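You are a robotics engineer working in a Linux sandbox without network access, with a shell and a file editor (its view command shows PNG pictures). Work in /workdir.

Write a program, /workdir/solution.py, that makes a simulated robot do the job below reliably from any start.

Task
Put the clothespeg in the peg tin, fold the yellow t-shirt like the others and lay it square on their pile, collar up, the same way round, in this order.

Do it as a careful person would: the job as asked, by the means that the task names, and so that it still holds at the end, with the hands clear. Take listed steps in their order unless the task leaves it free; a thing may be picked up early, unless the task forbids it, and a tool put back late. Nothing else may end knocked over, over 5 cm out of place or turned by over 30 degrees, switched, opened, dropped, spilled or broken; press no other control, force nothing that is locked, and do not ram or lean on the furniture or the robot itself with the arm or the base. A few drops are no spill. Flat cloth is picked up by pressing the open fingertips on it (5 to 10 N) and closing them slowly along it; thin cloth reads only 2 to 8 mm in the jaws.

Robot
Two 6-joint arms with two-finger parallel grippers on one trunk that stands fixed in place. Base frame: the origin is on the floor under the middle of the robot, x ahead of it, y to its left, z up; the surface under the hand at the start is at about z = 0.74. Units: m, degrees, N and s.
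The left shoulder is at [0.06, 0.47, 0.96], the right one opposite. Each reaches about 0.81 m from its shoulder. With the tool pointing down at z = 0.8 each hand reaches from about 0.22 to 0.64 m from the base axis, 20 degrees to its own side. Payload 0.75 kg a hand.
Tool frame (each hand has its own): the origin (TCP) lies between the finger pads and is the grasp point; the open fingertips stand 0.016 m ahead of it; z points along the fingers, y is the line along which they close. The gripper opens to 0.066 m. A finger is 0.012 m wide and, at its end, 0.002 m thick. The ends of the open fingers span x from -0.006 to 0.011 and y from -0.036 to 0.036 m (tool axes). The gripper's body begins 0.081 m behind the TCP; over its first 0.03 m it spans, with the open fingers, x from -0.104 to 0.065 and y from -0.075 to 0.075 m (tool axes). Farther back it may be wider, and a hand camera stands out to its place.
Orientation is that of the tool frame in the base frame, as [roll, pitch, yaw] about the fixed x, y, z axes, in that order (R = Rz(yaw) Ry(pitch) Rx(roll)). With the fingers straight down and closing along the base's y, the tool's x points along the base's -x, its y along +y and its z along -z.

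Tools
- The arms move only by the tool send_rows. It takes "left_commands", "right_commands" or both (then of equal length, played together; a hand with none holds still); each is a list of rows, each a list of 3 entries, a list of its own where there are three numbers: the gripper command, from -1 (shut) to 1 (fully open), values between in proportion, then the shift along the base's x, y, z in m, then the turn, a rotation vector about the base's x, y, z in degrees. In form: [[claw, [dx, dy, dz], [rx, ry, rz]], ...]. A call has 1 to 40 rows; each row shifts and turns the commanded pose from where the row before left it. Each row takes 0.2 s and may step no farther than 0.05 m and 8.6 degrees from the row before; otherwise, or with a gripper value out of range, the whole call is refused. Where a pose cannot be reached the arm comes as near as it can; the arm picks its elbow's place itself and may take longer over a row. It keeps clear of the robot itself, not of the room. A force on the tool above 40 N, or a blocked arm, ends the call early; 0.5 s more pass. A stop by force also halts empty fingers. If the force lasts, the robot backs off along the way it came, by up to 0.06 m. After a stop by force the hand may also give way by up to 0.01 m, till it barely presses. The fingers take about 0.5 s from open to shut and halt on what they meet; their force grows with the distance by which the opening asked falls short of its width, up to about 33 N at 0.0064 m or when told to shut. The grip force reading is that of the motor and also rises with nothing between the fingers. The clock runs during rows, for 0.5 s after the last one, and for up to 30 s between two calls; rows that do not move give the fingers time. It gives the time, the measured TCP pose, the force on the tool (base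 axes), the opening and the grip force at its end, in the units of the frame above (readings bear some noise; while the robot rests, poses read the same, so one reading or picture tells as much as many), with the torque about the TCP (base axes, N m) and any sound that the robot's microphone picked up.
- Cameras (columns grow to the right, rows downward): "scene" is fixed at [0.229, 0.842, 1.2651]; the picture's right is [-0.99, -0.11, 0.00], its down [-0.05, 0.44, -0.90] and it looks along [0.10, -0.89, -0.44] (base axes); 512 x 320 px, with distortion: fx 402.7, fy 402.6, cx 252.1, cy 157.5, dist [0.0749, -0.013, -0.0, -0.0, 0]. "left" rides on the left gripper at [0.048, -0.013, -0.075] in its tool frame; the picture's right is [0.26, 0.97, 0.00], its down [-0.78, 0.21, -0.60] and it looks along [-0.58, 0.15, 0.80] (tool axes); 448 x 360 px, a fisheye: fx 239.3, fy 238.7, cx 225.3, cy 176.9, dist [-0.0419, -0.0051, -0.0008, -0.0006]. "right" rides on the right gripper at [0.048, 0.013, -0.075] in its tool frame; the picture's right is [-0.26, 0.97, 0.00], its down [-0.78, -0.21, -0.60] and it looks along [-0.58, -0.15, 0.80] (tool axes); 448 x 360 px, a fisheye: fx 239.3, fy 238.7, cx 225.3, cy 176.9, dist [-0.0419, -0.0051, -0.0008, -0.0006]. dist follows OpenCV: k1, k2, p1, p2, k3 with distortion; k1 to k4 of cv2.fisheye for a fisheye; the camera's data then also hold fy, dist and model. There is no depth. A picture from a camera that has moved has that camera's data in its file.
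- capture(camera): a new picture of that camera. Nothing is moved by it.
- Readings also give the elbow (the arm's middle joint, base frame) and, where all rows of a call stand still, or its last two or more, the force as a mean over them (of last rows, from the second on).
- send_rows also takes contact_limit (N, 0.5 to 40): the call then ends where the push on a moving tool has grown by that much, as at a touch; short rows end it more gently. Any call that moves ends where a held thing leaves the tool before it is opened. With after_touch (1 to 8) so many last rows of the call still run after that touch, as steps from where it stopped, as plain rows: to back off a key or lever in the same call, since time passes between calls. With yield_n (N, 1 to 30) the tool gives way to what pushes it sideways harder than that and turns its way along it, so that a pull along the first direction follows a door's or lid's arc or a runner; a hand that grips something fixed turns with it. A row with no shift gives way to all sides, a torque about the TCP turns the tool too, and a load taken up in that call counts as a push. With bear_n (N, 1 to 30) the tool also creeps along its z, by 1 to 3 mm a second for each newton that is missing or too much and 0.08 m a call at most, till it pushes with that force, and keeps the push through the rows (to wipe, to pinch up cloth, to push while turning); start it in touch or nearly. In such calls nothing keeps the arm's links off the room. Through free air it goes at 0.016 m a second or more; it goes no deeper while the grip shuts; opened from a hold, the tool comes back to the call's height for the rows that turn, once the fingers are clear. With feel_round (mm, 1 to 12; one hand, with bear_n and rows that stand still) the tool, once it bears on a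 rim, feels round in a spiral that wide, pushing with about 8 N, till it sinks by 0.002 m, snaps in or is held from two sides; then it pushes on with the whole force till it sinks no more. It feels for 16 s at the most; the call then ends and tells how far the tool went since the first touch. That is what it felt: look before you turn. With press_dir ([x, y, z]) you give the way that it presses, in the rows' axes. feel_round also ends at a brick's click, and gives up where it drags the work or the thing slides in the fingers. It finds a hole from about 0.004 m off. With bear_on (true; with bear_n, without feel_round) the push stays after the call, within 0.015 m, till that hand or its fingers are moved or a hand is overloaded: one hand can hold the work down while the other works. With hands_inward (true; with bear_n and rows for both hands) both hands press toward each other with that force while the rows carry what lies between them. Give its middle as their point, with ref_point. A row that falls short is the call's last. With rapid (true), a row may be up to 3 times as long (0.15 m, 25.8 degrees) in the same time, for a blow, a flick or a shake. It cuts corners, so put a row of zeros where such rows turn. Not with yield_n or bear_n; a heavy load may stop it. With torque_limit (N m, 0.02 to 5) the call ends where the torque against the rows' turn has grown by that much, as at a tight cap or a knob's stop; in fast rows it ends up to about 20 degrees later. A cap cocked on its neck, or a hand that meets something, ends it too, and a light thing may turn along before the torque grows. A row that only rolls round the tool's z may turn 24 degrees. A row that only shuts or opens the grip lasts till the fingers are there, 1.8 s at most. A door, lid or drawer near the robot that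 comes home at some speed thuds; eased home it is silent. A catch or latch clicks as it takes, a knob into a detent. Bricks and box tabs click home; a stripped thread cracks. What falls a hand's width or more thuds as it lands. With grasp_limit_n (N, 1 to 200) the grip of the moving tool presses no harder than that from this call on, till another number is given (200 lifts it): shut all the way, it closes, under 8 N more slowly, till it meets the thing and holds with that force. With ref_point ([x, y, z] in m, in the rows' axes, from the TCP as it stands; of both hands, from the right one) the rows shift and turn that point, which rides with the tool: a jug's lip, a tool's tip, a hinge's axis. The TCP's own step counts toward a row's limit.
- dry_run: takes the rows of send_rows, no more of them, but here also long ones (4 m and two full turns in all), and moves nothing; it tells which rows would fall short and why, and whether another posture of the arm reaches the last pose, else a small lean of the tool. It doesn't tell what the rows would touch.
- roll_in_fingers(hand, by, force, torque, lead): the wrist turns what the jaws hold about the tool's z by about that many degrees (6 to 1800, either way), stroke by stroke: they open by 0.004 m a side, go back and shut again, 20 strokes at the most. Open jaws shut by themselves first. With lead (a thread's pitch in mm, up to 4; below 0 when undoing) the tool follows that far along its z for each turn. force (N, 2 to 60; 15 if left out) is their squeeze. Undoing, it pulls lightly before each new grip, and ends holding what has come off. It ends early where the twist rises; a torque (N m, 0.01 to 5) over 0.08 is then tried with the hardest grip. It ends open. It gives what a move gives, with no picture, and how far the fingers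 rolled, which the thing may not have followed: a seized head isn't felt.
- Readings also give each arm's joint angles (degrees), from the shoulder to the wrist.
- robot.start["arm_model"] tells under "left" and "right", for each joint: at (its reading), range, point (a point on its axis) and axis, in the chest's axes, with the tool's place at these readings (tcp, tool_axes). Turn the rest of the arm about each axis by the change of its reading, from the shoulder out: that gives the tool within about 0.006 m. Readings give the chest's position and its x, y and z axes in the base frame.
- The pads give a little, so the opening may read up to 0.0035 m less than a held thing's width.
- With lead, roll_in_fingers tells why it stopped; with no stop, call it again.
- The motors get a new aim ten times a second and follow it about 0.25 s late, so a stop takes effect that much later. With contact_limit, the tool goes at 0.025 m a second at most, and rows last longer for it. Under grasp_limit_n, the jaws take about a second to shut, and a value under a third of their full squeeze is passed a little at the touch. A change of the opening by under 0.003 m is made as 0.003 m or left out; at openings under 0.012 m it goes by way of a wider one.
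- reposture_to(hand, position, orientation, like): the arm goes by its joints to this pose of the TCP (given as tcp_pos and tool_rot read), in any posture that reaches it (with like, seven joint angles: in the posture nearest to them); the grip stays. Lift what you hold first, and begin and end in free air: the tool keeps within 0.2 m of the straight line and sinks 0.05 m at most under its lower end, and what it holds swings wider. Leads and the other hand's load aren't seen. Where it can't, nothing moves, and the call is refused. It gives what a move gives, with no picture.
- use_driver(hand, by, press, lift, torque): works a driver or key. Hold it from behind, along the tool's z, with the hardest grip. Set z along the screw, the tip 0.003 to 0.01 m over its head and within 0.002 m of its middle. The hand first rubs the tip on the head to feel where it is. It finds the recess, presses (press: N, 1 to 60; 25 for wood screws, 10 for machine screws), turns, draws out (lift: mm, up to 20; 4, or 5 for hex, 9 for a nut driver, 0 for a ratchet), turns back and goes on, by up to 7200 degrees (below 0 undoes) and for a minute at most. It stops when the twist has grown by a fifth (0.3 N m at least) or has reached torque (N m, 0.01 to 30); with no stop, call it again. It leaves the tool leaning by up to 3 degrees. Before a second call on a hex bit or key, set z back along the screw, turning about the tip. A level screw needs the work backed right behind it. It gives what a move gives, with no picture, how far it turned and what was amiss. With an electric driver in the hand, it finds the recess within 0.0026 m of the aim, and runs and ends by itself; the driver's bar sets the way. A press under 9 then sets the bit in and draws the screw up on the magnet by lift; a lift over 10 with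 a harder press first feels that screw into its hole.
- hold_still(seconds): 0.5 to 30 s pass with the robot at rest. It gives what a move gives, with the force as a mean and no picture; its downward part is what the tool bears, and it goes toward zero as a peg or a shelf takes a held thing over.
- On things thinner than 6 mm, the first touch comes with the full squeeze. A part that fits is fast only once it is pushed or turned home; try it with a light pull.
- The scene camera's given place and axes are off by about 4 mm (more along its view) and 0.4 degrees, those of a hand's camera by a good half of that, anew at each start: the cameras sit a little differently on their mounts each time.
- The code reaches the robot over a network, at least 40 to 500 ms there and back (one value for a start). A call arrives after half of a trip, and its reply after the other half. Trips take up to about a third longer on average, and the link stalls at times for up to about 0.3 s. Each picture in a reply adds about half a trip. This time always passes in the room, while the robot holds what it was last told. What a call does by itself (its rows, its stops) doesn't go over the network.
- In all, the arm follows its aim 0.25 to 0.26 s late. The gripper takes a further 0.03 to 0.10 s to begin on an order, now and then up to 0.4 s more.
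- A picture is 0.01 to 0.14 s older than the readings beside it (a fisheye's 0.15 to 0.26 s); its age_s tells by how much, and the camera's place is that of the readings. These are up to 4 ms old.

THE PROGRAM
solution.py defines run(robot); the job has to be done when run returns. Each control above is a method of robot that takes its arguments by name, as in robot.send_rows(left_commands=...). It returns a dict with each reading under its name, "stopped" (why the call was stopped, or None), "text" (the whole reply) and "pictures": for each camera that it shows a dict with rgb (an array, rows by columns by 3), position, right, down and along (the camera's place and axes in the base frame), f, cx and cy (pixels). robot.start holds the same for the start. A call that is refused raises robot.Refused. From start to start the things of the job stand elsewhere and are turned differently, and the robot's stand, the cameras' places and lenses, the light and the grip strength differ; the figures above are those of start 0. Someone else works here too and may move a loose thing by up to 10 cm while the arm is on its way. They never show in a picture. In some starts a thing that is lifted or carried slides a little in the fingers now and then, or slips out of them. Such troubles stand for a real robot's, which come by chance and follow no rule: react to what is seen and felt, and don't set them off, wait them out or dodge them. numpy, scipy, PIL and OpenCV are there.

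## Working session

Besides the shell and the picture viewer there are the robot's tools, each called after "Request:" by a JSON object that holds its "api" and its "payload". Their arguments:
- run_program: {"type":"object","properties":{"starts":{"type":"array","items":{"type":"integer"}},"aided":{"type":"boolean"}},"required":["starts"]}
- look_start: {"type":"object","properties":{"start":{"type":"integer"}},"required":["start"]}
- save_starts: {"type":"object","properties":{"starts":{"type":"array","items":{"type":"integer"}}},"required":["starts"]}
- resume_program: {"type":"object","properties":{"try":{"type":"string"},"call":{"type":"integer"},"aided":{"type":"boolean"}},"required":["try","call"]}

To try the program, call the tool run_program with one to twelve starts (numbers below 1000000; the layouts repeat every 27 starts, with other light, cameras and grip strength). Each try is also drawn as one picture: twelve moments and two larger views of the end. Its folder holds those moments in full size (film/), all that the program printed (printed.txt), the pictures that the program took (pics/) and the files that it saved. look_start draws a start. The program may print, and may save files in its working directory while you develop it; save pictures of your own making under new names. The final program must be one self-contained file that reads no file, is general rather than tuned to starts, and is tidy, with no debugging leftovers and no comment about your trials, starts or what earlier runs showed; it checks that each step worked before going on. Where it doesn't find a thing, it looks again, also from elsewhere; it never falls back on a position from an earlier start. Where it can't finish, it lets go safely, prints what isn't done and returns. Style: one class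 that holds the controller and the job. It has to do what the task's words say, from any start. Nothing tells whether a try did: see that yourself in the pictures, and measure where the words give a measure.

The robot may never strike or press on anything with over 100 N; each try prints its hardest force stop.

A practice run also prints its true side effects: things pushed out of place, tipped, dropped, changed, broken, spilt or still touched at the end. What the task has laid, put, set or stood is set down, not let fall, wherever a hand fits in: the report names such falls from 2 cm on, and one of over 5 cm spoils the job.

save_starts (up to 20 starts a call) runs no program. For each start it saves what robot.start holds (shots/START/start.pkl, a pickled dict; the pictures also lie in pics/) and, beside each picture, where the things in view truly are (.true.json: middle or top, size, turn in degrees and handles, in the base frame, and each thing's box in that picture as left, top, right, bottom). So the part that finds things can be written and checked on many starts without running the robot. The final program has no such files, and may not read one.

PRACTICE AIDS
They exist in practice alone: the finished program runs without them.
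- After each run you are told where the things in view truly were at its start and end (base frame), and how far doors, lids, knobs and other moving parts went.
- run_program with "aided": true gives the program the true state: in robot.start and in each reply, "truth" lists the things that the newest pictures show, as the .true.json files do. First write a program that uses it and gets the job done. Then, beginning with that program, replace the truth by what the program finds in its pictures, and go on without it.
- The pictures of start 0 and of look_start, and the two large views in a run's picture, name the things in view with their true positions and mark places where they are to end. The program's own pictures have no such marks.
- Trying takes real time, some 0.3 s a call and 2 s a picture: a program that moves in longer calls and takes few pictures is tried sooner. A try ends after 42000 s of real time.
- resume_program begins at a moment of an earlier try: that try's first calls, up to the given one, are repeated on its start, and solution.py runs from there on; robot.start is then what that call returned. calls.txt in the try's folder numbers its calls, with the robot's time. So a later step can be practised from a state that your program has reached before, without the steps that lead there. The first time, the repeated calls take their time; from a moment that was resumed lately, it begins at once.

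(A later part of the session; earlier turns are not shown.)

View /workdir/dev/out/m.png

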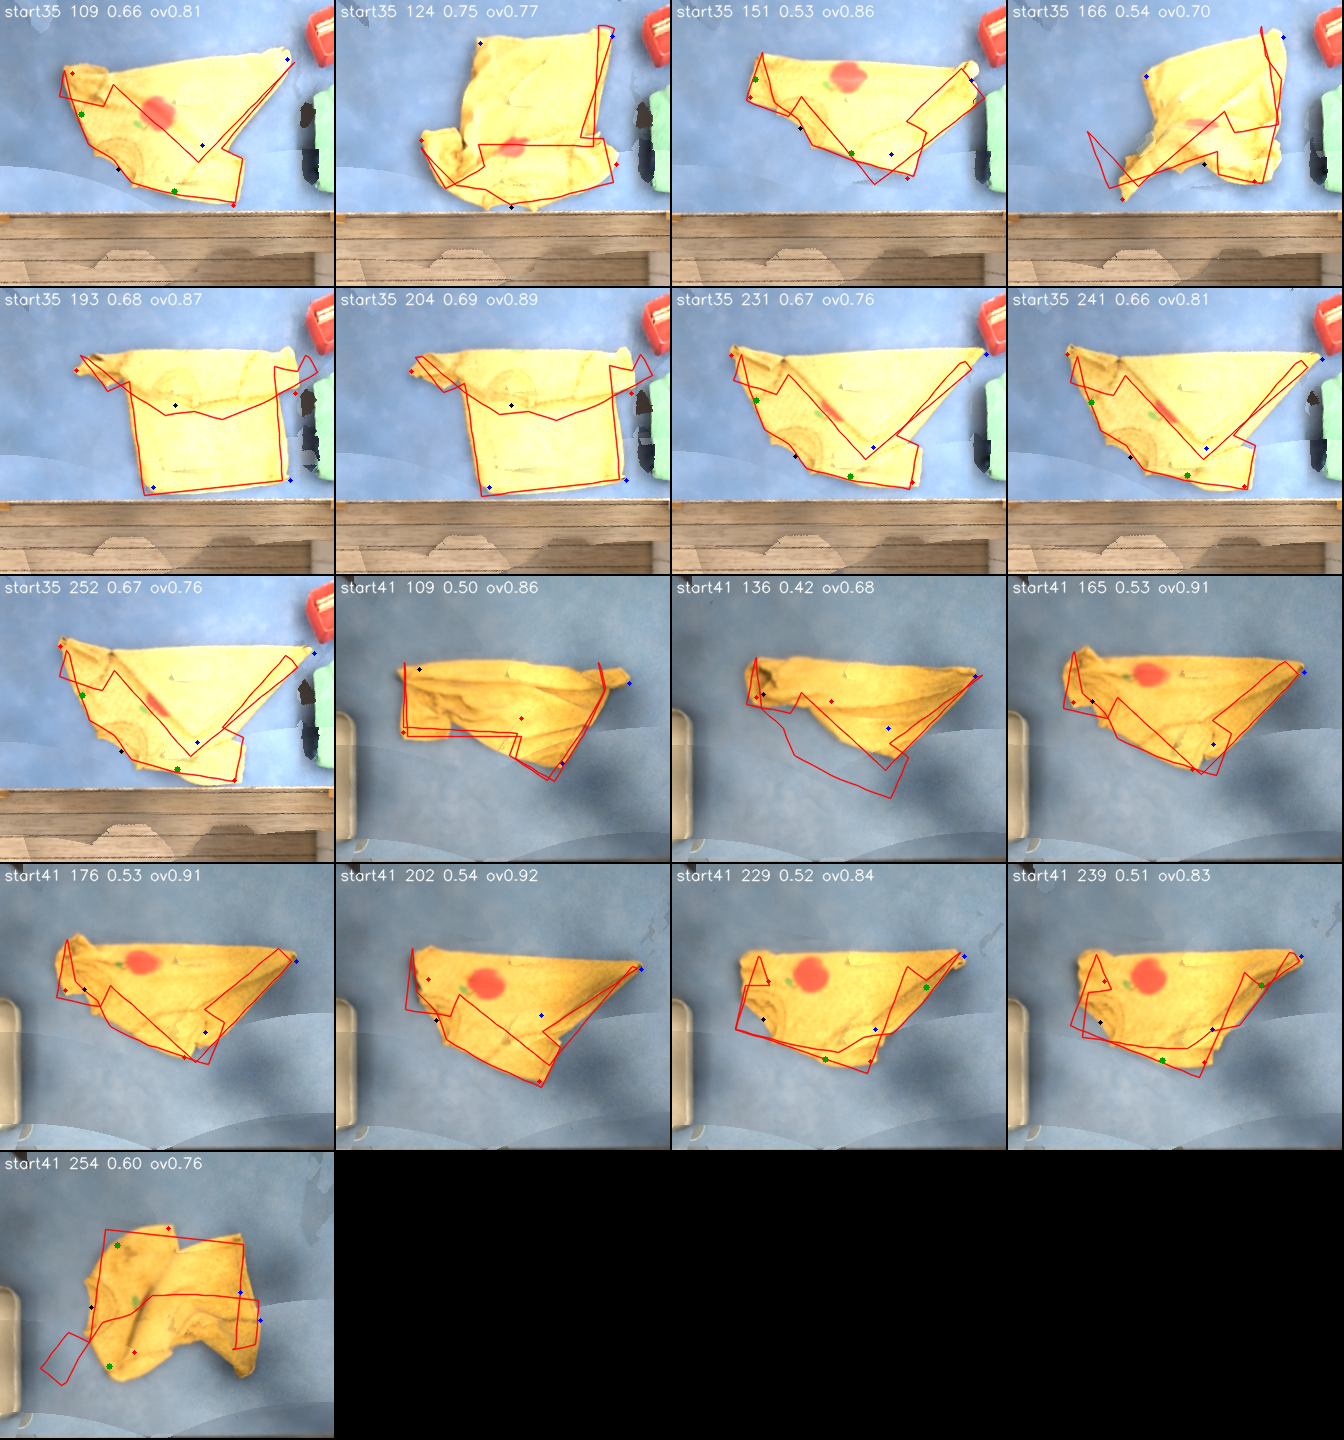

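```bash
cd /workdir/dev; python3 lies.py 023_start30 023_start53 023_start49 023_start40:108,135,164,179,189,220
```

```text
(no output)
```

View /workdir/dev/out/m.png

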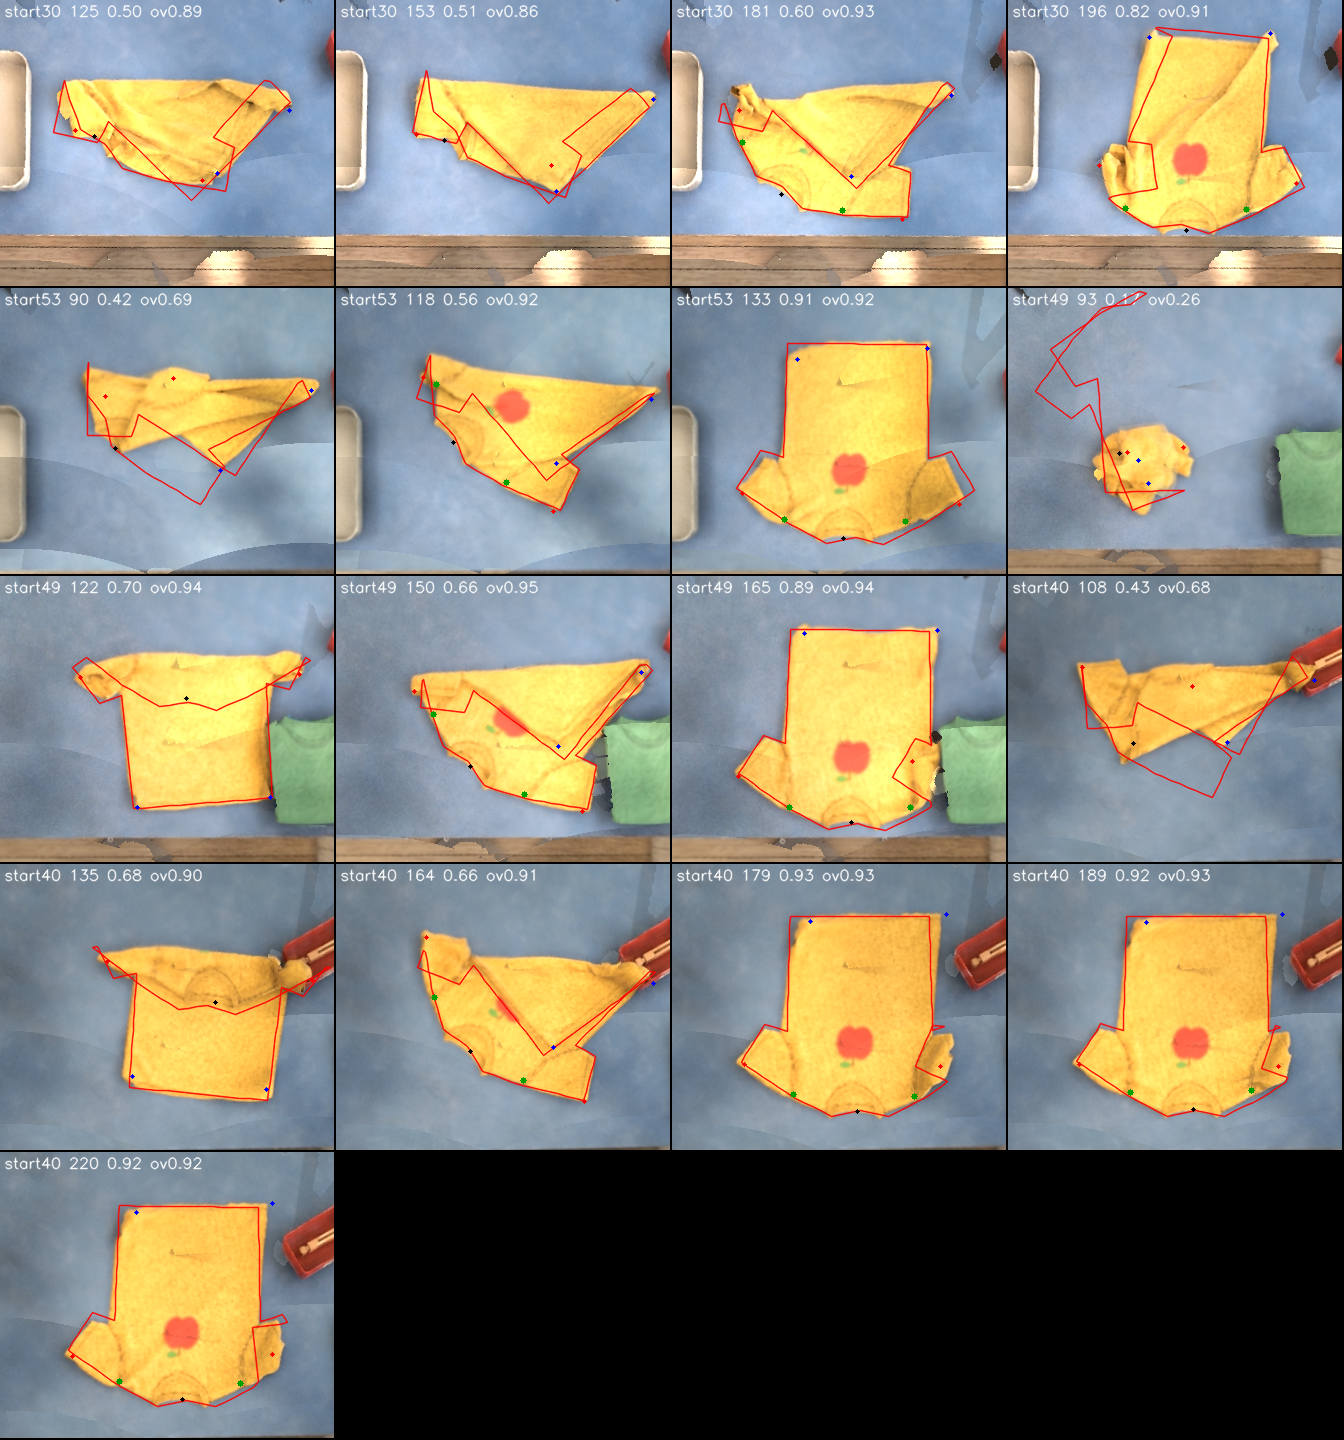

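```bash
cd /workdir/dev; cat > pinchlog.py <<'E'
import sys,re,glob,ast
import numpy as np
rows=[]
for run in sys.argv[1:]:
  for f in sorted(glob.glob(f'/workdir/runs/{run}*/log.txt')):
    seq=[]
    for l in open(f):
        if '> pinch' in l: seq=[]; rows.append((f.split('/')[3],seq))
        m=re.match(r'#(\d+) (\S*)\.pinch ',l)
        if m: seq.append((int(m[1]),m[2],'stopped' in l,{h:(ast.literal_eval(p),ast.literal_eval(e),int(le),ast.literal_eval(F),float(w)) for h,p,e,le,F,w in re.findall(r'\| ([lr]) (\[.*?\]) e(\[.*?\]) lean (\d+) F(\[.*?\]) w([\d.]+)',l)}))
out=[]
for run,seq in rows:
    if len(seq)<2: continue
    for h in seq[1][3]:
        a,b=seq[0][3][h],seq[1][3][h]; w=seq[2][3][h][4] if len(seq)>2 and h in seq[2][3] else -1
        r=np.hypot(a[0][0]-0.06,a[0][1]-(0.47 if h=='l' else -0.47))
        out.append((seq[0][1],b[1][2]-a[1][2],'%s #%d %s r%.2f lean%d hover%d z%.3f d%d F%d w%.1f>%.1f %s'%(run[4:],seq[1][0],h,r,b[2],a[1][2],b[0][2]+b[1][2]/1000,b[1][2]-a[1][2],b[3][2],b[4],w,'STOP'*seq[1][2])))
for kind in sorted(set(o[0] for o in out)):
    print(kind)
    for o in sorted(o for o in out if o[0]==kind): print('  ',o[2])
E
python3 pinchlog.py 023 022 021 019
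```

```text
drape
   start0 #192 r r0.53 lean3 hover9 z0.762 d6 F12 w6.6>4.5 
   start12 #216 r r0.53 lean2 hover5 z0.758 d6 F11 w6.0>4.6 
   start12 #187 r r0.58 lean3 hover3 z0.757 d7 F11 w4.3>3.7 
   start12 #216 l r0.42 lean18 hover7 z0.761 d8 F16 w7.7>6.1 
   start12 #187 l r0.42 lean18 hover6 z0.762 d10 F19 w6.5>6.1 
   start0 #192 l r0.42 lean17 hover2 z0.759 d11 F19 w5.7>3.8 
halve
   start40 #186 r r0.47 lean1 hover12 z0.757 d-2 F4 w0.0>-1.0 
   start49 #172 r r0.48 lean2 hover14 z0.759 d-2 F4 w2.7>2.7 
   start40 #206 r r0.47 lean2 hover10 z0.758 d1 F5 w0.0>-1.0 
   start40 #227 r r0.47 lean1 hover10 z0.758 d1 F3 w0.0>-1.0 
   start49 #172 l r0.41 lean2 hover13 z0.762 d2 F5 w2.0>2.0 
   start12 #118 l r0.41 lean1 hover7 z0.758 d4 F12 w4.9>2.2 
   start12 #118 r r0.48 lean1 hover6 z0.757 d4 F12 w4.8>2.4 
   start40 #186 l r0.41 lean2 hover7 z0.758 d4 F13 w3.8>-1.0 
   start53 #140 r r0.48 lean1 hover7 z0.758 d4 F9 w5.0>2.2 
   start30 #203 l r0.44 lean2 hover5 z0.757 d5 F13 w4.0>3.6 
   start40 #206 l r0.42 lean2 hover6 z0.758 d5 F10 w4.0>-1.0 
   start40 #227 l r0.41 lean1 hover6 z0.758 d5 F12 w3.6>-1.0 
   start53 #140 l r0.40 lean1 hover5 z0.758 d6 F14 w5.0>4.5 
   start0 #152 r r0.66 lean29 hover5 z0.761 d11 F9 w3.8>3.4 
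   start12 #183 l r0.69 lean34 hover2 z0.759 d13 F10 w3.7>3.6 
   start30 #203 r r0.51 lean1 hover0 z0.760 d13 F12 w4.0>3.6 
   start12 #183 r r0.68 lean41 hover-2 z0.758 d17 F10 w4.6>4.3 
   start0 #152 l r0.68 lean35 hover-5 z0.760 d20 F14 w3.4>3.4 
lay_flat
   start35 #248 l r0.57 lean0 hover12 z0.759 d0 F3 w1.7>0.0 
   start35 #238 l r0.57 lean0 hover11 z0.759 d1 F6 w0.0>-1.0 
   start40 #196 r r0.47 lean2 hover10 z0.758 d1 F5 w0.0>-1.0 
   start40 #216 r r0.48 lean1 hover10 z0.758 d1 F4 w1.7>0.0 
   start49 #157 l r0.54 lean3 hover12 z0.760 d1 F7 w3.1>2.1 
   start49 #157 r r0.58 lean1 hover8 z0.757 d2 F6 w2.2>2.1 
   start40 #171 r r0.58 lean1 hover6 z0.757 d4 F6 w2.1>2.1 
   start40 #196 l r0.42 lean2 hover6 z0.758 d5 F10 w3.2>-1.0 
   start40 #216 l r0.42 lean1 hover6 z0.758 d5 F10 w3.4>2.9 
   start41 #236 r r0.61 lean8 hover9 z0.761 d5 F7 w4.3>-1.0 
   start41 #246 r r0.62 lean9 hover6 z0.760 d7 F5 w1.6>1.5 
   start30 #188 l r0.50 lean1 hover3 z0.758 d8 F12 w3.6>2.2 
   start41 #246 l r0.51 lean1 hover1 z0.756 d8 F13 w3.6>1.6 
   start41 #236 l r0.51 lean1 hover0 z0.756 d9 F14 w0.0>-1.0 
   start35 #116 r r0.63 lean14 hover2 z0.759 d10 F8 w4.0>2.1 
   start40 #171 l r0.54 lean1 hover2 z0.759 d10 F10 w2.3>2.3 
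   start35 #158 r r0.67 lean26 hover4 z0.760 d11 F11 w4.2>2.1 
   start30 #188 r r0.62 lean10 hover3 z0.762 d12 F13 w6.1>2.9 
   start35 #248 r r0.63 lean12 hover0 z0.759 d12 F11 w5.0>4.0 
   start35 #238 r r0.63 lean13 hover0 z0.760 d13 F11 w2.3>-1.0 
   start35 #116 l r0.57 lean1 hover-2 z0.759 d14 F12 w4.2>3.6 
   start35 #158 l r0.63 lean21 hover-2 z0.758 d14 F12 w3.8>3.4 
   start53 #125 l r0.61 lean14 hover-1 z0.760 d14 F10 w3.6>3.6 
   start53 #125 r r0.64 lean16 hover-1 z0.760 d15 F11 w3.1>2.9 
open_out
   start49 #139 r r0.51 lean1 hover10 z0.755 d-1 F6 w3.4>3.4 
   start35 #269 l r0.54 lean1 hover10 z0.756 d0 F4 w4.2>4.2 
   start40 #125 r r0.54 lean2 hover8 z0.756 d2 F10 w4.8>4.2 
   start40 #152 r r0.59 lean2 hover7 z0.756 d3 F8 w3.8>3.8 
   start40 #88 r r0.56 lean2 hover7 z0.757 d4 F6 w5.3>4.4 
   start40 #97 l r0.47 lean1 hover7 z0.757 d4 F9 w3.2>2.7 
   start0 #88 r r0.56 lean2 hover6 z0.757 d5 F10 w5.0>4.9 
   start12 #79 l r0.49 lean1 hover5 z0.756 d5 F8 w3.4>3.2 
   start21 #125 l r0.49 lean1 hover5 z0.756 d5 F8 w2.0>1.7 
   start21 #203 l r0.46 lean2 hover7 z0.758 d5 F14 w7.3>6.4 
   start21 #97 l r0.48 lean1 hover5 z0.756 d5 F9 w4.5>3.4 
   start41 #97 l r0.44 lean1 hover5 z0.756 d5 F13 w4.6>3.6 
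   start12 #70 r r0.56 lean1 hover3 z0.756 d7 F9 w4.1>3.7 
   start30 #142 l r0.54 lean1 hover3 z0.756 d7 F7 w4.3>4.0 
   start30 #170 l r0.51 lean1 hover3 z0.756 d7 F10 w2.9>2.5 
   start53 #70 r r0.55 lean1 hover5 z0.758 d7 F10 w8.5>4.8 
   start30 #104 l r0.56 lean1 hover3 z0.757 d8 F12 w7.6>3.2 
   start35 #221 r r0.61 lean9 hover3 z0.757 d8 F16 w4.2>3.4 
   start41 #193 l r0.47 lean1 hover3 z0.757 d8 F15 w8.3>4.3 
   start41 #271 l r0.54 lean2 hover0 z0.754 d8 F16 w25.2>3.2 
   start21 #88 r r0.56 lean1 hover3 z0.758 d9 F11 w4.8>4.5 
   start35 #88 r r0.61 lean9 hover2 z0.757 d9 F10 w5.3>5.3 
   start41 #126 l r0.46 lean1 hover3 z0.758 d9 F16 w9.9>4.8 
   start41 #153 r r0.57 lean1 hover5 z0.760 d9 F12 w3.2>2.9 
   start53 #107 l r0.46 lean2 hover3 z0.758 d9 F15 w5.3>5.0 
   start30 #113 r r0.57 lean1 hover4 z0.760 d10 F13 w4.0>4.0 
   start35 #183 r r0.60 lean4 hover2 z0.758 d10 F9 w2.3>2.1 
   start41 #219 l r0.50 lean2 hover0 z0.756 d10 F14 w8.9>5.3 
   start53 #79 l r0.49 lean1 hover2 z0.758 d10 F11 w5.5>4.3 
   start41 #88 r r0.56 lean1 hover3 z0.760 d11 F9 w3.2>3.2 
   start0 #97 l r0.47 lean1 hover-1 z0.757 d12 F17 w4.9>4.1 
   start30 #95 r r0.62 lean12 hover2 z0.760 d12 F13 w6.5>6.1 
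   start49 #110 l r0.45 lean2 hover-1 z0.758 d13 F19 w2.9>2.8 
   start35 #141 r r0.66 lean33 hover1 z0.759 d14 F12 w4.2>4.0 
   start49 #88 r r0.67 lean38 hover1 z0.759 d15 F1 w15.8>-1.0 STOP
   start35 #97 l r0.58 lean2 hover-3 z0.759 d16 F12 w4.8>4.2 
spread
   start12 #112 l r0.41 lean1 hover8 z0.758 d3 F14 w2.6>2.6 
   start0 #134 r r0.52 lean1 hover8 z0.759 d4 F8 w2.9>2.9 
   start12 #166 l r0.39 lean1 hover7 z0.758 d4 F13 w4.3>2.0 
   start12 #166 r r0.53 lean1 hover5 z0.756 d4 F9 w4.4>4.1 
   start21 #159 l r0.40 lean1 hover8 z0.759 d4 F12 w6.2>2.5 
   start12 #112 r r0.49 lean1 hover5 z0.757 d5 F10 w4.1>3.9 
   start12 #148 l r0.43 lean1 hover6 z0.758 d5 F13 w2.7>2.6 
   start12 #148 r r0.50 lean1 hover5 z0.757 d5 F11 w5.1>4.3 
   start21 #177 l r0.42 lean2 hover7 z0.759 d5 F15 w4.8>3.9 
   start21 #142 l r0.50 lean1 hover5 z0.758 d6 F11 w3.6>2.8 
   start0 #134 l r0.39 lean1 hover2 z0.757 d8 F19 w3.8>1.8 
   start12 #96 l r0.51 lean1 hover3 z0.758 d8 F10 w2.2>2.0 
   start21 #177 r r0.51 lean1 hover4 z0.759 d8 F13 w4.8>4.5 
   start12 #96 r r0.64 lean17 hover4 z0.759 d9 F11 w6.1>6.1 
   start21 #159 r r0.51 lean1 hover4 z0.760 d9 F11 w5.0>4.2 
   start12 #130 r r0.62 lean14 hover2 z0.759 d10 F10 w3.4>3.2 
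   start0 #116 l r0.51 lean1 hover-1 z0.757 d11 F15 w2.8>2.8 
   start0 #116 r r0.68 lean34 hover3 z0.760 d13 F10 w3.9>1.8 
   start21 #142 r r0.63 lean12 hover0 z0.762 d15 F11 w6.4>5.0 
   start12 #130 l r0.66 lean29 hover-1 z0.760 d16 F10 w4.1>3.6 
take_end
   start35 #212 l r0.62 lean10 hover10 z0.758 d2 F7 w3.6>3.6 
   start41 #184 r r0.63 lean17 hover9 z0.759 d5 F11 w3.2>3.0 
   start41 #262 r r0.49 lean1 hover10 z0.761 d5 F6 w2.2>2.2 
   start49 #101 r r0.65 lean29 hover10 z0.759 d5 F6 w3.6>3.6 
   start49 #130 l r0.59 lean2 hover9 z0.760 d5 F9 w3.4>3.2 
   start30 #161 r r0.60 lean8 hover4 z0.757 d7 F16 w4.0>3.2 
   start41 #210 r r0.60 lean8 hover7 z0.760 d7 F16 w3.2>2.7 
   start40 #116 l r0.60 lean5 hover3 z0.757 d8 F11 w4.2>4.2 
   start30 #133 r r0.62 lean18 hover3 z0.758 d10 F19 w5.4>4.0 
   start41 #117 r r0.62 lean15 hover4 z0.759 d10 F21 w6.3>2.4 
   start35 #260 r r0.64 lean16 hover0 z0.756 d11 F7 w3.6>3.6 
   start41 #144 l r0.60 lean7 hover0 z0.757 d11 F13 w4.0>3.9 
   start53 #98 r r0.60 lean9 hover1 z0.758 d11 F13 w5.2>4.3 
   start35 #132 l r0.48 lean2 hover0 z0.758 d12 F16 w4.2>3.6 
   start35 #174 l r0.47 lean2 hover0 z0.758 d12 F13 w4.4>4.2 
   start40 #143 l r0.62 lean12 hover1 z0.759 d12 F10 w3.8>3.6 
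   start21 #116 r r0.64 lean22 hover0 z0.759 d14 F16 w3.9>3.9 
   start35 #201 l r0.62 lean8 hover-2 z0.759 d15 F2 w30.7>-1.0 STOP
   start41 #173 r r0.63 lean16 hover2 z0.762 d15 F3 w24.4>-1.0 STOP
   start21 #194 r r0.68 lean31 hover-1 z0.759 d16 F9 w3.1>2.8 
take_halved
   start49 #238 l r0.42 lean17 hover12 z0.763 d5 F9 w6.3>6.2 
   start49 #238 r r0.59 lean2 hover7 z0.760 d6 F7 w7.0>6.4 
   start30 #280 l r0.44 lean15 hover5 z0.761 d9 F19 w6.1>5.8 
   start53 #215 l r0.42 lean17 hover5 z0.761 d10 F17 w6.9>6.3 
   start53 #215 r r0.59 lean1 hover2 z0.761 d12 F12 w8.4>7.6 
   start30 #280 r r0.60 lean4 hover1 z0.762 d14 F12 w5.0>5.0 
take_shoulders
   start12 #118 r r0.49 lean1 hover6 z0.757 d4 F10 w4.3>2.4 
   start12 #118 l r0.42 lean1 hover6 z0.758 d5 F12 w4.9>2.0 
   start12 #102 l r0.48 lean1 hover5 z0.758 d6 F11 w3.7>2.2 
   start12 #102 r r0.63 lean11 hover4 z0.757 d6 F10 w3.6>2.0 
```

```bash
cd /workdir/runs; for r in 023_start49 023_start41; do echo == $r; grep -E "^#[0-9]+ (advance|finish.read_halved|take_halved.read_halved) " $r/log.txt | grep "0.5,0.26" | sed 's/stops so far.*//; s/\[[0-9.]* s,\([0-9]*\) rows,real [0-9\/]*\]//' | cut -c1-170; done; grep -E "^#(29[0-9]|30[0-9]) " 023_start49/log.txt | sed 's/stops so far.*//; s/| l \[0.34[^|]*//' | cut -c1-150; echo; sed -n '/> stow_peg/,/> make_room/p' 023_start30/log.txt | cut -c1-200 | head -40
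```

```text
== 023_start49
#71 advance   | l [0.5,0.26,1.08] e[-1,0,-2] lean 9 F[-5,2,-3] w65.7 | r [0.5,-0.12,1.08] e[0,0,4] lean 17 F[-2,-1,2] w65.9
#95 advance   | l [0.5,0.26,1.08] e[1,0,-11] lean 9 F[-4,1,-1] w65.7 | r [0.5,-0.12,1.08] e[6,5,10] lean 17 F[0,1,0] w65.7 
#124 advance   | l [0.5,0.26,1.08] e[-7,-2,5] lean 11 F[-4,2,-2] w65.9 | r [0.5,-0.12,1.08] e[-2,-3,7] lean 17 F[-1,-2,0] w65.7 
#152 advance   | l [0.5,0.26,1.08] e[-7,-1,4] lean 11 F[-5,2,-2] w65.9 | r [0.5,-0.12,1.08] e[-4,-6,8] lean 18 F[1,-1,2] w65.9 
#167 advance   | l [0.5,0.26,1.08] e[-6,-2,5] lean 10 F[-5,3,-2] w65.9 | r [0.5,-0.12,1.08] e[-4,-5,2] lean 16 F[-7,-6,-4] w65.9 
#184 finish.read_halved   | l [0.5,0.26,1.08] e[-6,1,6] lean 11 F[-5,3,-3] w65.9 | r [0.5,-0.12,1.08] e[-2,-5,8] lean 17 F[0,-1,1] w65.7 
#233 take_halved.read_halved   | l [0.5,0.26,1.08] e[-4,-1,6] lean 11 F[-5,2,-2] w65.9 | r [0.5,-0.12,1.08] e[-3,1,9] lean 18 F[0,1,3] w65.7 
== 023_start41
#71 advance   | l [0.5,0.26,1.08] e[-2,1,-4] lean 9 F[-6,2,-3] w65.5 | r [0.5,-0.12,1.08] e[0,-1,-1] lean 16 F[-5,-5,-4] w65.8
#111 advance   | l [0.5,0.26,1.08] e[-2,2,-4] lean 9 F[-5,3,-3] w66.0 | r [0.5,-0.12,1.08] e[0,1,1] lean 16 F[-1,0,2] w65.8
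#138 advance   | l [0.5,0.26,1.08] e[-3,-1,-3] lean 9 F[-5,3,-4] w65.8 | r [0.5,-0.12,1.08] e[0,-1,4] lean 16 F[-2,-1,0] w66.0
#167 advance   | l [0.5,0.26,1.08] e[-3,-2,-3] lean 9 F[-5,2,-2] w65.8 | r [0.5,-0.12,1.08] e[2,1,-3] lean 16 F[-6,-4,-2] w65.5
#178 advance   | l [0.5,0.26,1.08] e[-2,-3,-5] lean 9 F[-7,2,-3] w65.8 | r [0.5,-0.12,1.08] e[3,1,5] lean 15 F[-4,-2,-1] w66.0 
#204 advance   | l [0.5,0.26,1.08] e[-1,-3,-5] lean 9 F[-6,3,-3] w66.0 | r [0.5,-0.12,1.08] e[6,2,2] lean 15 F[2,1,0] w66.0 
#231 advance   | l [0.5,0.26,1.08] e[-1,-5,-7] lean 9 F[-4,3,-2] w66.0 | r [0.5,-0.12,1.08] e[4,2,5] lean 15 F[-1,-1,0] w66.0 
#241 advance   | l [0.5,0.26,1.08] e[-1,-3,-8] lean 9 F[-5,3,-2] w66.0 | r [0.5,-0.12,1.08] e[3,4,2] lean 15 F[-1,0,0] w66.0 
#256 advance   | l [0.5,0.26,1.08] e[-1,-4,-4] lean 9 F[-6,3,-3] w65.7 | r [0.5,-0.12,1.08] e[5,1,3] lean 15 F[-2,-1,-1] w65.5 
#291 return_pile.find_pile [488.8 s,4 rows,real 5/5654]  | r [0.351,-0.326,1.06] e[-1,0,7] lean 1 F[4,2,2] w65.9 
#293 return_pile.find_pile [490.9 s,4 rows,real 6/5663]  | r [0.325,-0.154,1.06] e[-5,-3,3] lean 1 F[-3,-4,-3] w65.9 
#295 return_pile.find_pile [492.8 s,4 rows,real 5/5669]  | r [0.317,-0.225,1.06] e[-2,0,5] lean 1 F[3,4,2] w65.9 
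#297 return_pile.push [497.3 s,15 rows,real 14/5686]  | r [0.267,-0.084,0.774] e[-5,2,18] lean 30 F[3,1,4] w65.9 
#298 return_pile.push [499.3 s,6 rows,real 7/5693]  | r [0.243,-0.076,0.774] e[-12,2,37] lean 28 F[0,2,2] w65.9 right hand out of reach, approached as
#299 finish.return_pile [502.2 s,11 rows,real 10/5703]  | r [0.34,-0.42,1.04] e[1,-2,-5] lean 1 F[-4,-1,-2] w65.9 
#300 return_pile.find_pile [503.9 s,5 rows,real 5/5709]  | r [0.39,-0.225,1.06] e[0,-4,-7] lean 1 F[-4,-2,-3] w65.9 
#302 return_pile.find_pile [506.0 s,4 rows,real 6/5717]  | r [0.366,-0.292,1.06] e[4,2,-8] lean 1 F[4,3,0] w65.9 
#304 return_pile.push [510.2 s,13 rows,real 14/5733]  | r [0.266,-0.084,0.774] e[-1,2,-1] lean 28 F[0,0,1] w65.9 
#305 return_pile.push [511.2 s,1 rows,real 3/5737]  | r [0.267,-0.086,0.762] e[0,1,-2] lean 28 F[0,0,1] w65.9 
#306 return_pile.push [512.4 s,2 rows,real 8/5744]  | r [0.303,-0.098,0.768] e[-9,0,-10] lean 17 F[-1,1,-1] w65.9 
#307 return_pile.push [513.8 s,3 rows,real 57/5801]  | r [0.358,-0.1,0.77] e[-6,-2,-6] lean 28 F[-3,-2,1] w65.9 
#308 return_pile.push [515.1 s,3 rows,real 45/5846]  | r [0.41,-0.112,0.768] e[-5,-3,-6] lean 28 F[-4,-4,1] w65.9 
#309 return_pile.push [517.3 s,6 rows,real 39/5885]  | r [0.372,-0.077,0.89] e[0,-8,-20] lean 29 F[0,0,-2] w65.9 

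 > stow_peg [pics14]
#17 stow_peg [32.9 s,6 rows,real 34/126]  | r [0.559,-0.336,1.06] e[3,-2,-4] lean 1 F[-8,-2,-3] w65.9
#19 stow_peg [35.1 s,4 rows,real 4/132]  | r [0.519,-0.438,1.06] e[6,-1,-8] lean 2 F[8,0,2] w65.9
  = tin_in [0.717, -0.347, 106.71] (cpu 0.2)
  = peg_in [0.444, 0.056, 24.0, 0.74] (cpu 3.8)
  > grasp_peg [left [0.444, 0.056, 24.0, 0.74] 0]
#21 stow_peg.grasp_peg [42.1 s,9 rows,real 19/157]  | l [0.417,0.044,0.888] e[1,7,-5] lean 1 F[-4,6,0] w65.9 | r [0.34,-0.42,1.04] e[4,-2,2] lean 2 F[3,0,1] w65.9
   = peg_in [0.444, 0.056, 24.0, 0.74] (cpu 1.3)
#23 stow_peg.grasp_peg [45.4 s,3 rows,real 10/172]  | l [0.444,0.056,0.798] e[-1,2,0] lean 1 F[0,0,1] w40.0
#24 stow_peg.grasp_peg [47.5 s,4 rows,real 6/178]  | l [0.445,0.054,0.758] e[-3,4,-3] lean 1 F[-4,4,2] w0.0
   ! grasp_peg the grasp missed the peg
#25 stow_peg [49.3 s,3 rows,real 5/183]  | l [0.445,0.054,0.838] e[-5,7,-18] lean 2 F[-1,1,-2] w40.0 | r [0.34,-0.42,1.12] e[0,-1,-1] lean 1 F[-3,-1,-2] w40.0
#26 stow_peg [51.6 s,7 rows,real 7/190]  | l [0.36,0.2,1.08] e[1,-3,-8] lean 16 F[0,0,-2] w65.9 | r [0.36,-0.2,1.08] e[1,-1,1] lean 15 F[-5,-3,-3] w65.9
#29 stow_peg [55.8 s,12 rows,real 10/206]  | l [0.46,0.3,1.02] e[1,-2,-5] lean 11 F[4,-2,1] w65.9 | r [0.46,-0.3,1.02] e[3,1,-3] lean 11 F[3,1,0] w65.9
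#32 stow_peg [60.6 s,15 rows,real 11/223]  | l [0.5,0.36,1.1] e[1,-3,-12] lean 9 F[1,0,-2] w65.9 | r [0.5,-0.36,1.1] e[2,3,-10] lean 8 F[0,0,-2] w65.9
#35 stow_peg [63.8 s,7 rows,real 7/235]  | l [0.42,0.18,1.0] e[3,0,1] lean 19 F[0,0,2] w65.9 | r [0.42,-0.18,1.0] e[4,-3,4] lean 19 F[0,0,2] w65.9
#38 stow_peg [68.1 s,13 rows,real 12/252]  | l [0.33,0.25,1.12] e[4,-1,-1] lean 9 F[3,-2,2] w65.9 | r [0.33,-0.25,1.12] e[4,0,1] lean 10 F[3,2,2] w65.9
#42 stow_peg [72.0 s,7 rows,real 7/267]  | r [0.559,-0.335,1.06] e[-3,0,-3] lean 1 F[-8,-2,-4] w65.9
#44 stow_peg [74.0 s,4 rows,real 5/275]  | r [0.52,-0.441,1.06] e[3,3,-9] lean 2 F[7,0,1] w65.9
  = tin_in [0.717, -0.347, 106.123] (cpu 0.2)
  = peg_in [0.408, 0.012, 6.0, 0.74] (cpu 4.2)
  > grasp_peg [right [0.408, 0.012, 6.0, 0.74] 2.174]
#46 stow_peg.grasp_peg [82.0 s,11 rows,real 21/303]  | l [0.34,0.42,1.04] e[2,-1,3] lean 1 F[3,-2,1] w65.9 | r [0.373,0.008,0.888] e[-7,-4,0] lean 2 F[-4,-7,-2] w65.9
   = peg_in [0.408, 0.012, 6.0, 0.74] (cpu 1.4)
#48 stow_peg.grasp_peg [85.4 s,3 rows,real 9/316]  | r [0.408,0.012,0.798] e[-4,-8,-3] lean 2 F[-6,-8,1] w40.0
#49 stow_peg.grasp_peg [87.3 s,4 rows,real 7/323]  | r [0.412,0.02,0.758] e[2,-5,10] lean 4 F[1,0,11] w14.8
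  > deliver_peg [right [0.72, -0.346, 0.766] [[-0.27, 0.881, 0.388], [0.962, 0.263, 0.073], [-0.038, 0.393, -0.919]]]
#50 stow_peg.deliver_peg [91.1 s,14 rows,real 17/340]  | r [0.72,-0.346,0.831] e[-4,1,-4] lean 23 F[-9,-2,0] w14.8
#51 stow_peg.deliver_peg [92.7 s,3 rows,real 7/347]  | r [0.724,-0.347,0.766] e[-1,4,2] lean 26 F[2,0,7] w14.8
#52 stow_peg.deliver_peg [94.4 s,3 rows,real 7/355]  | r [0.724,-0.347,0.846] e[-6,2,-25] lean 23 F[0,1,-2] w29.9
#53 stow_peg [97.4 s,10 rows,real 9/363]  | r [0.559,-0.335,1.06] e[5,0,-13] lean 1 F[1,0,-2] w65.9
#55 stow_peg [99.5 s,4 rows,real 6/372]  | r [0.52,-0.441,1.06] e[4,-1,-5] lean 2 F[8,0,3] w65.9
  = tin_in [0.711, -0.348, 288.11] (cpu 0.2)
  = peg_in [0.724, -0.34, 108.0, 0.752] (cpu 1.5)
      true clothespeg [0.725,-0.332,0.752] -72.0
      true wash tin -72.0
      true folded green t-shirt [0.466,-0.482,0.771] -87.0
      true folded blue t-shirt [0.478,-0.488,0.75] -90.0
      true peg tin [0.706,-0.342,0.762] -72.0
 > make_room 
```

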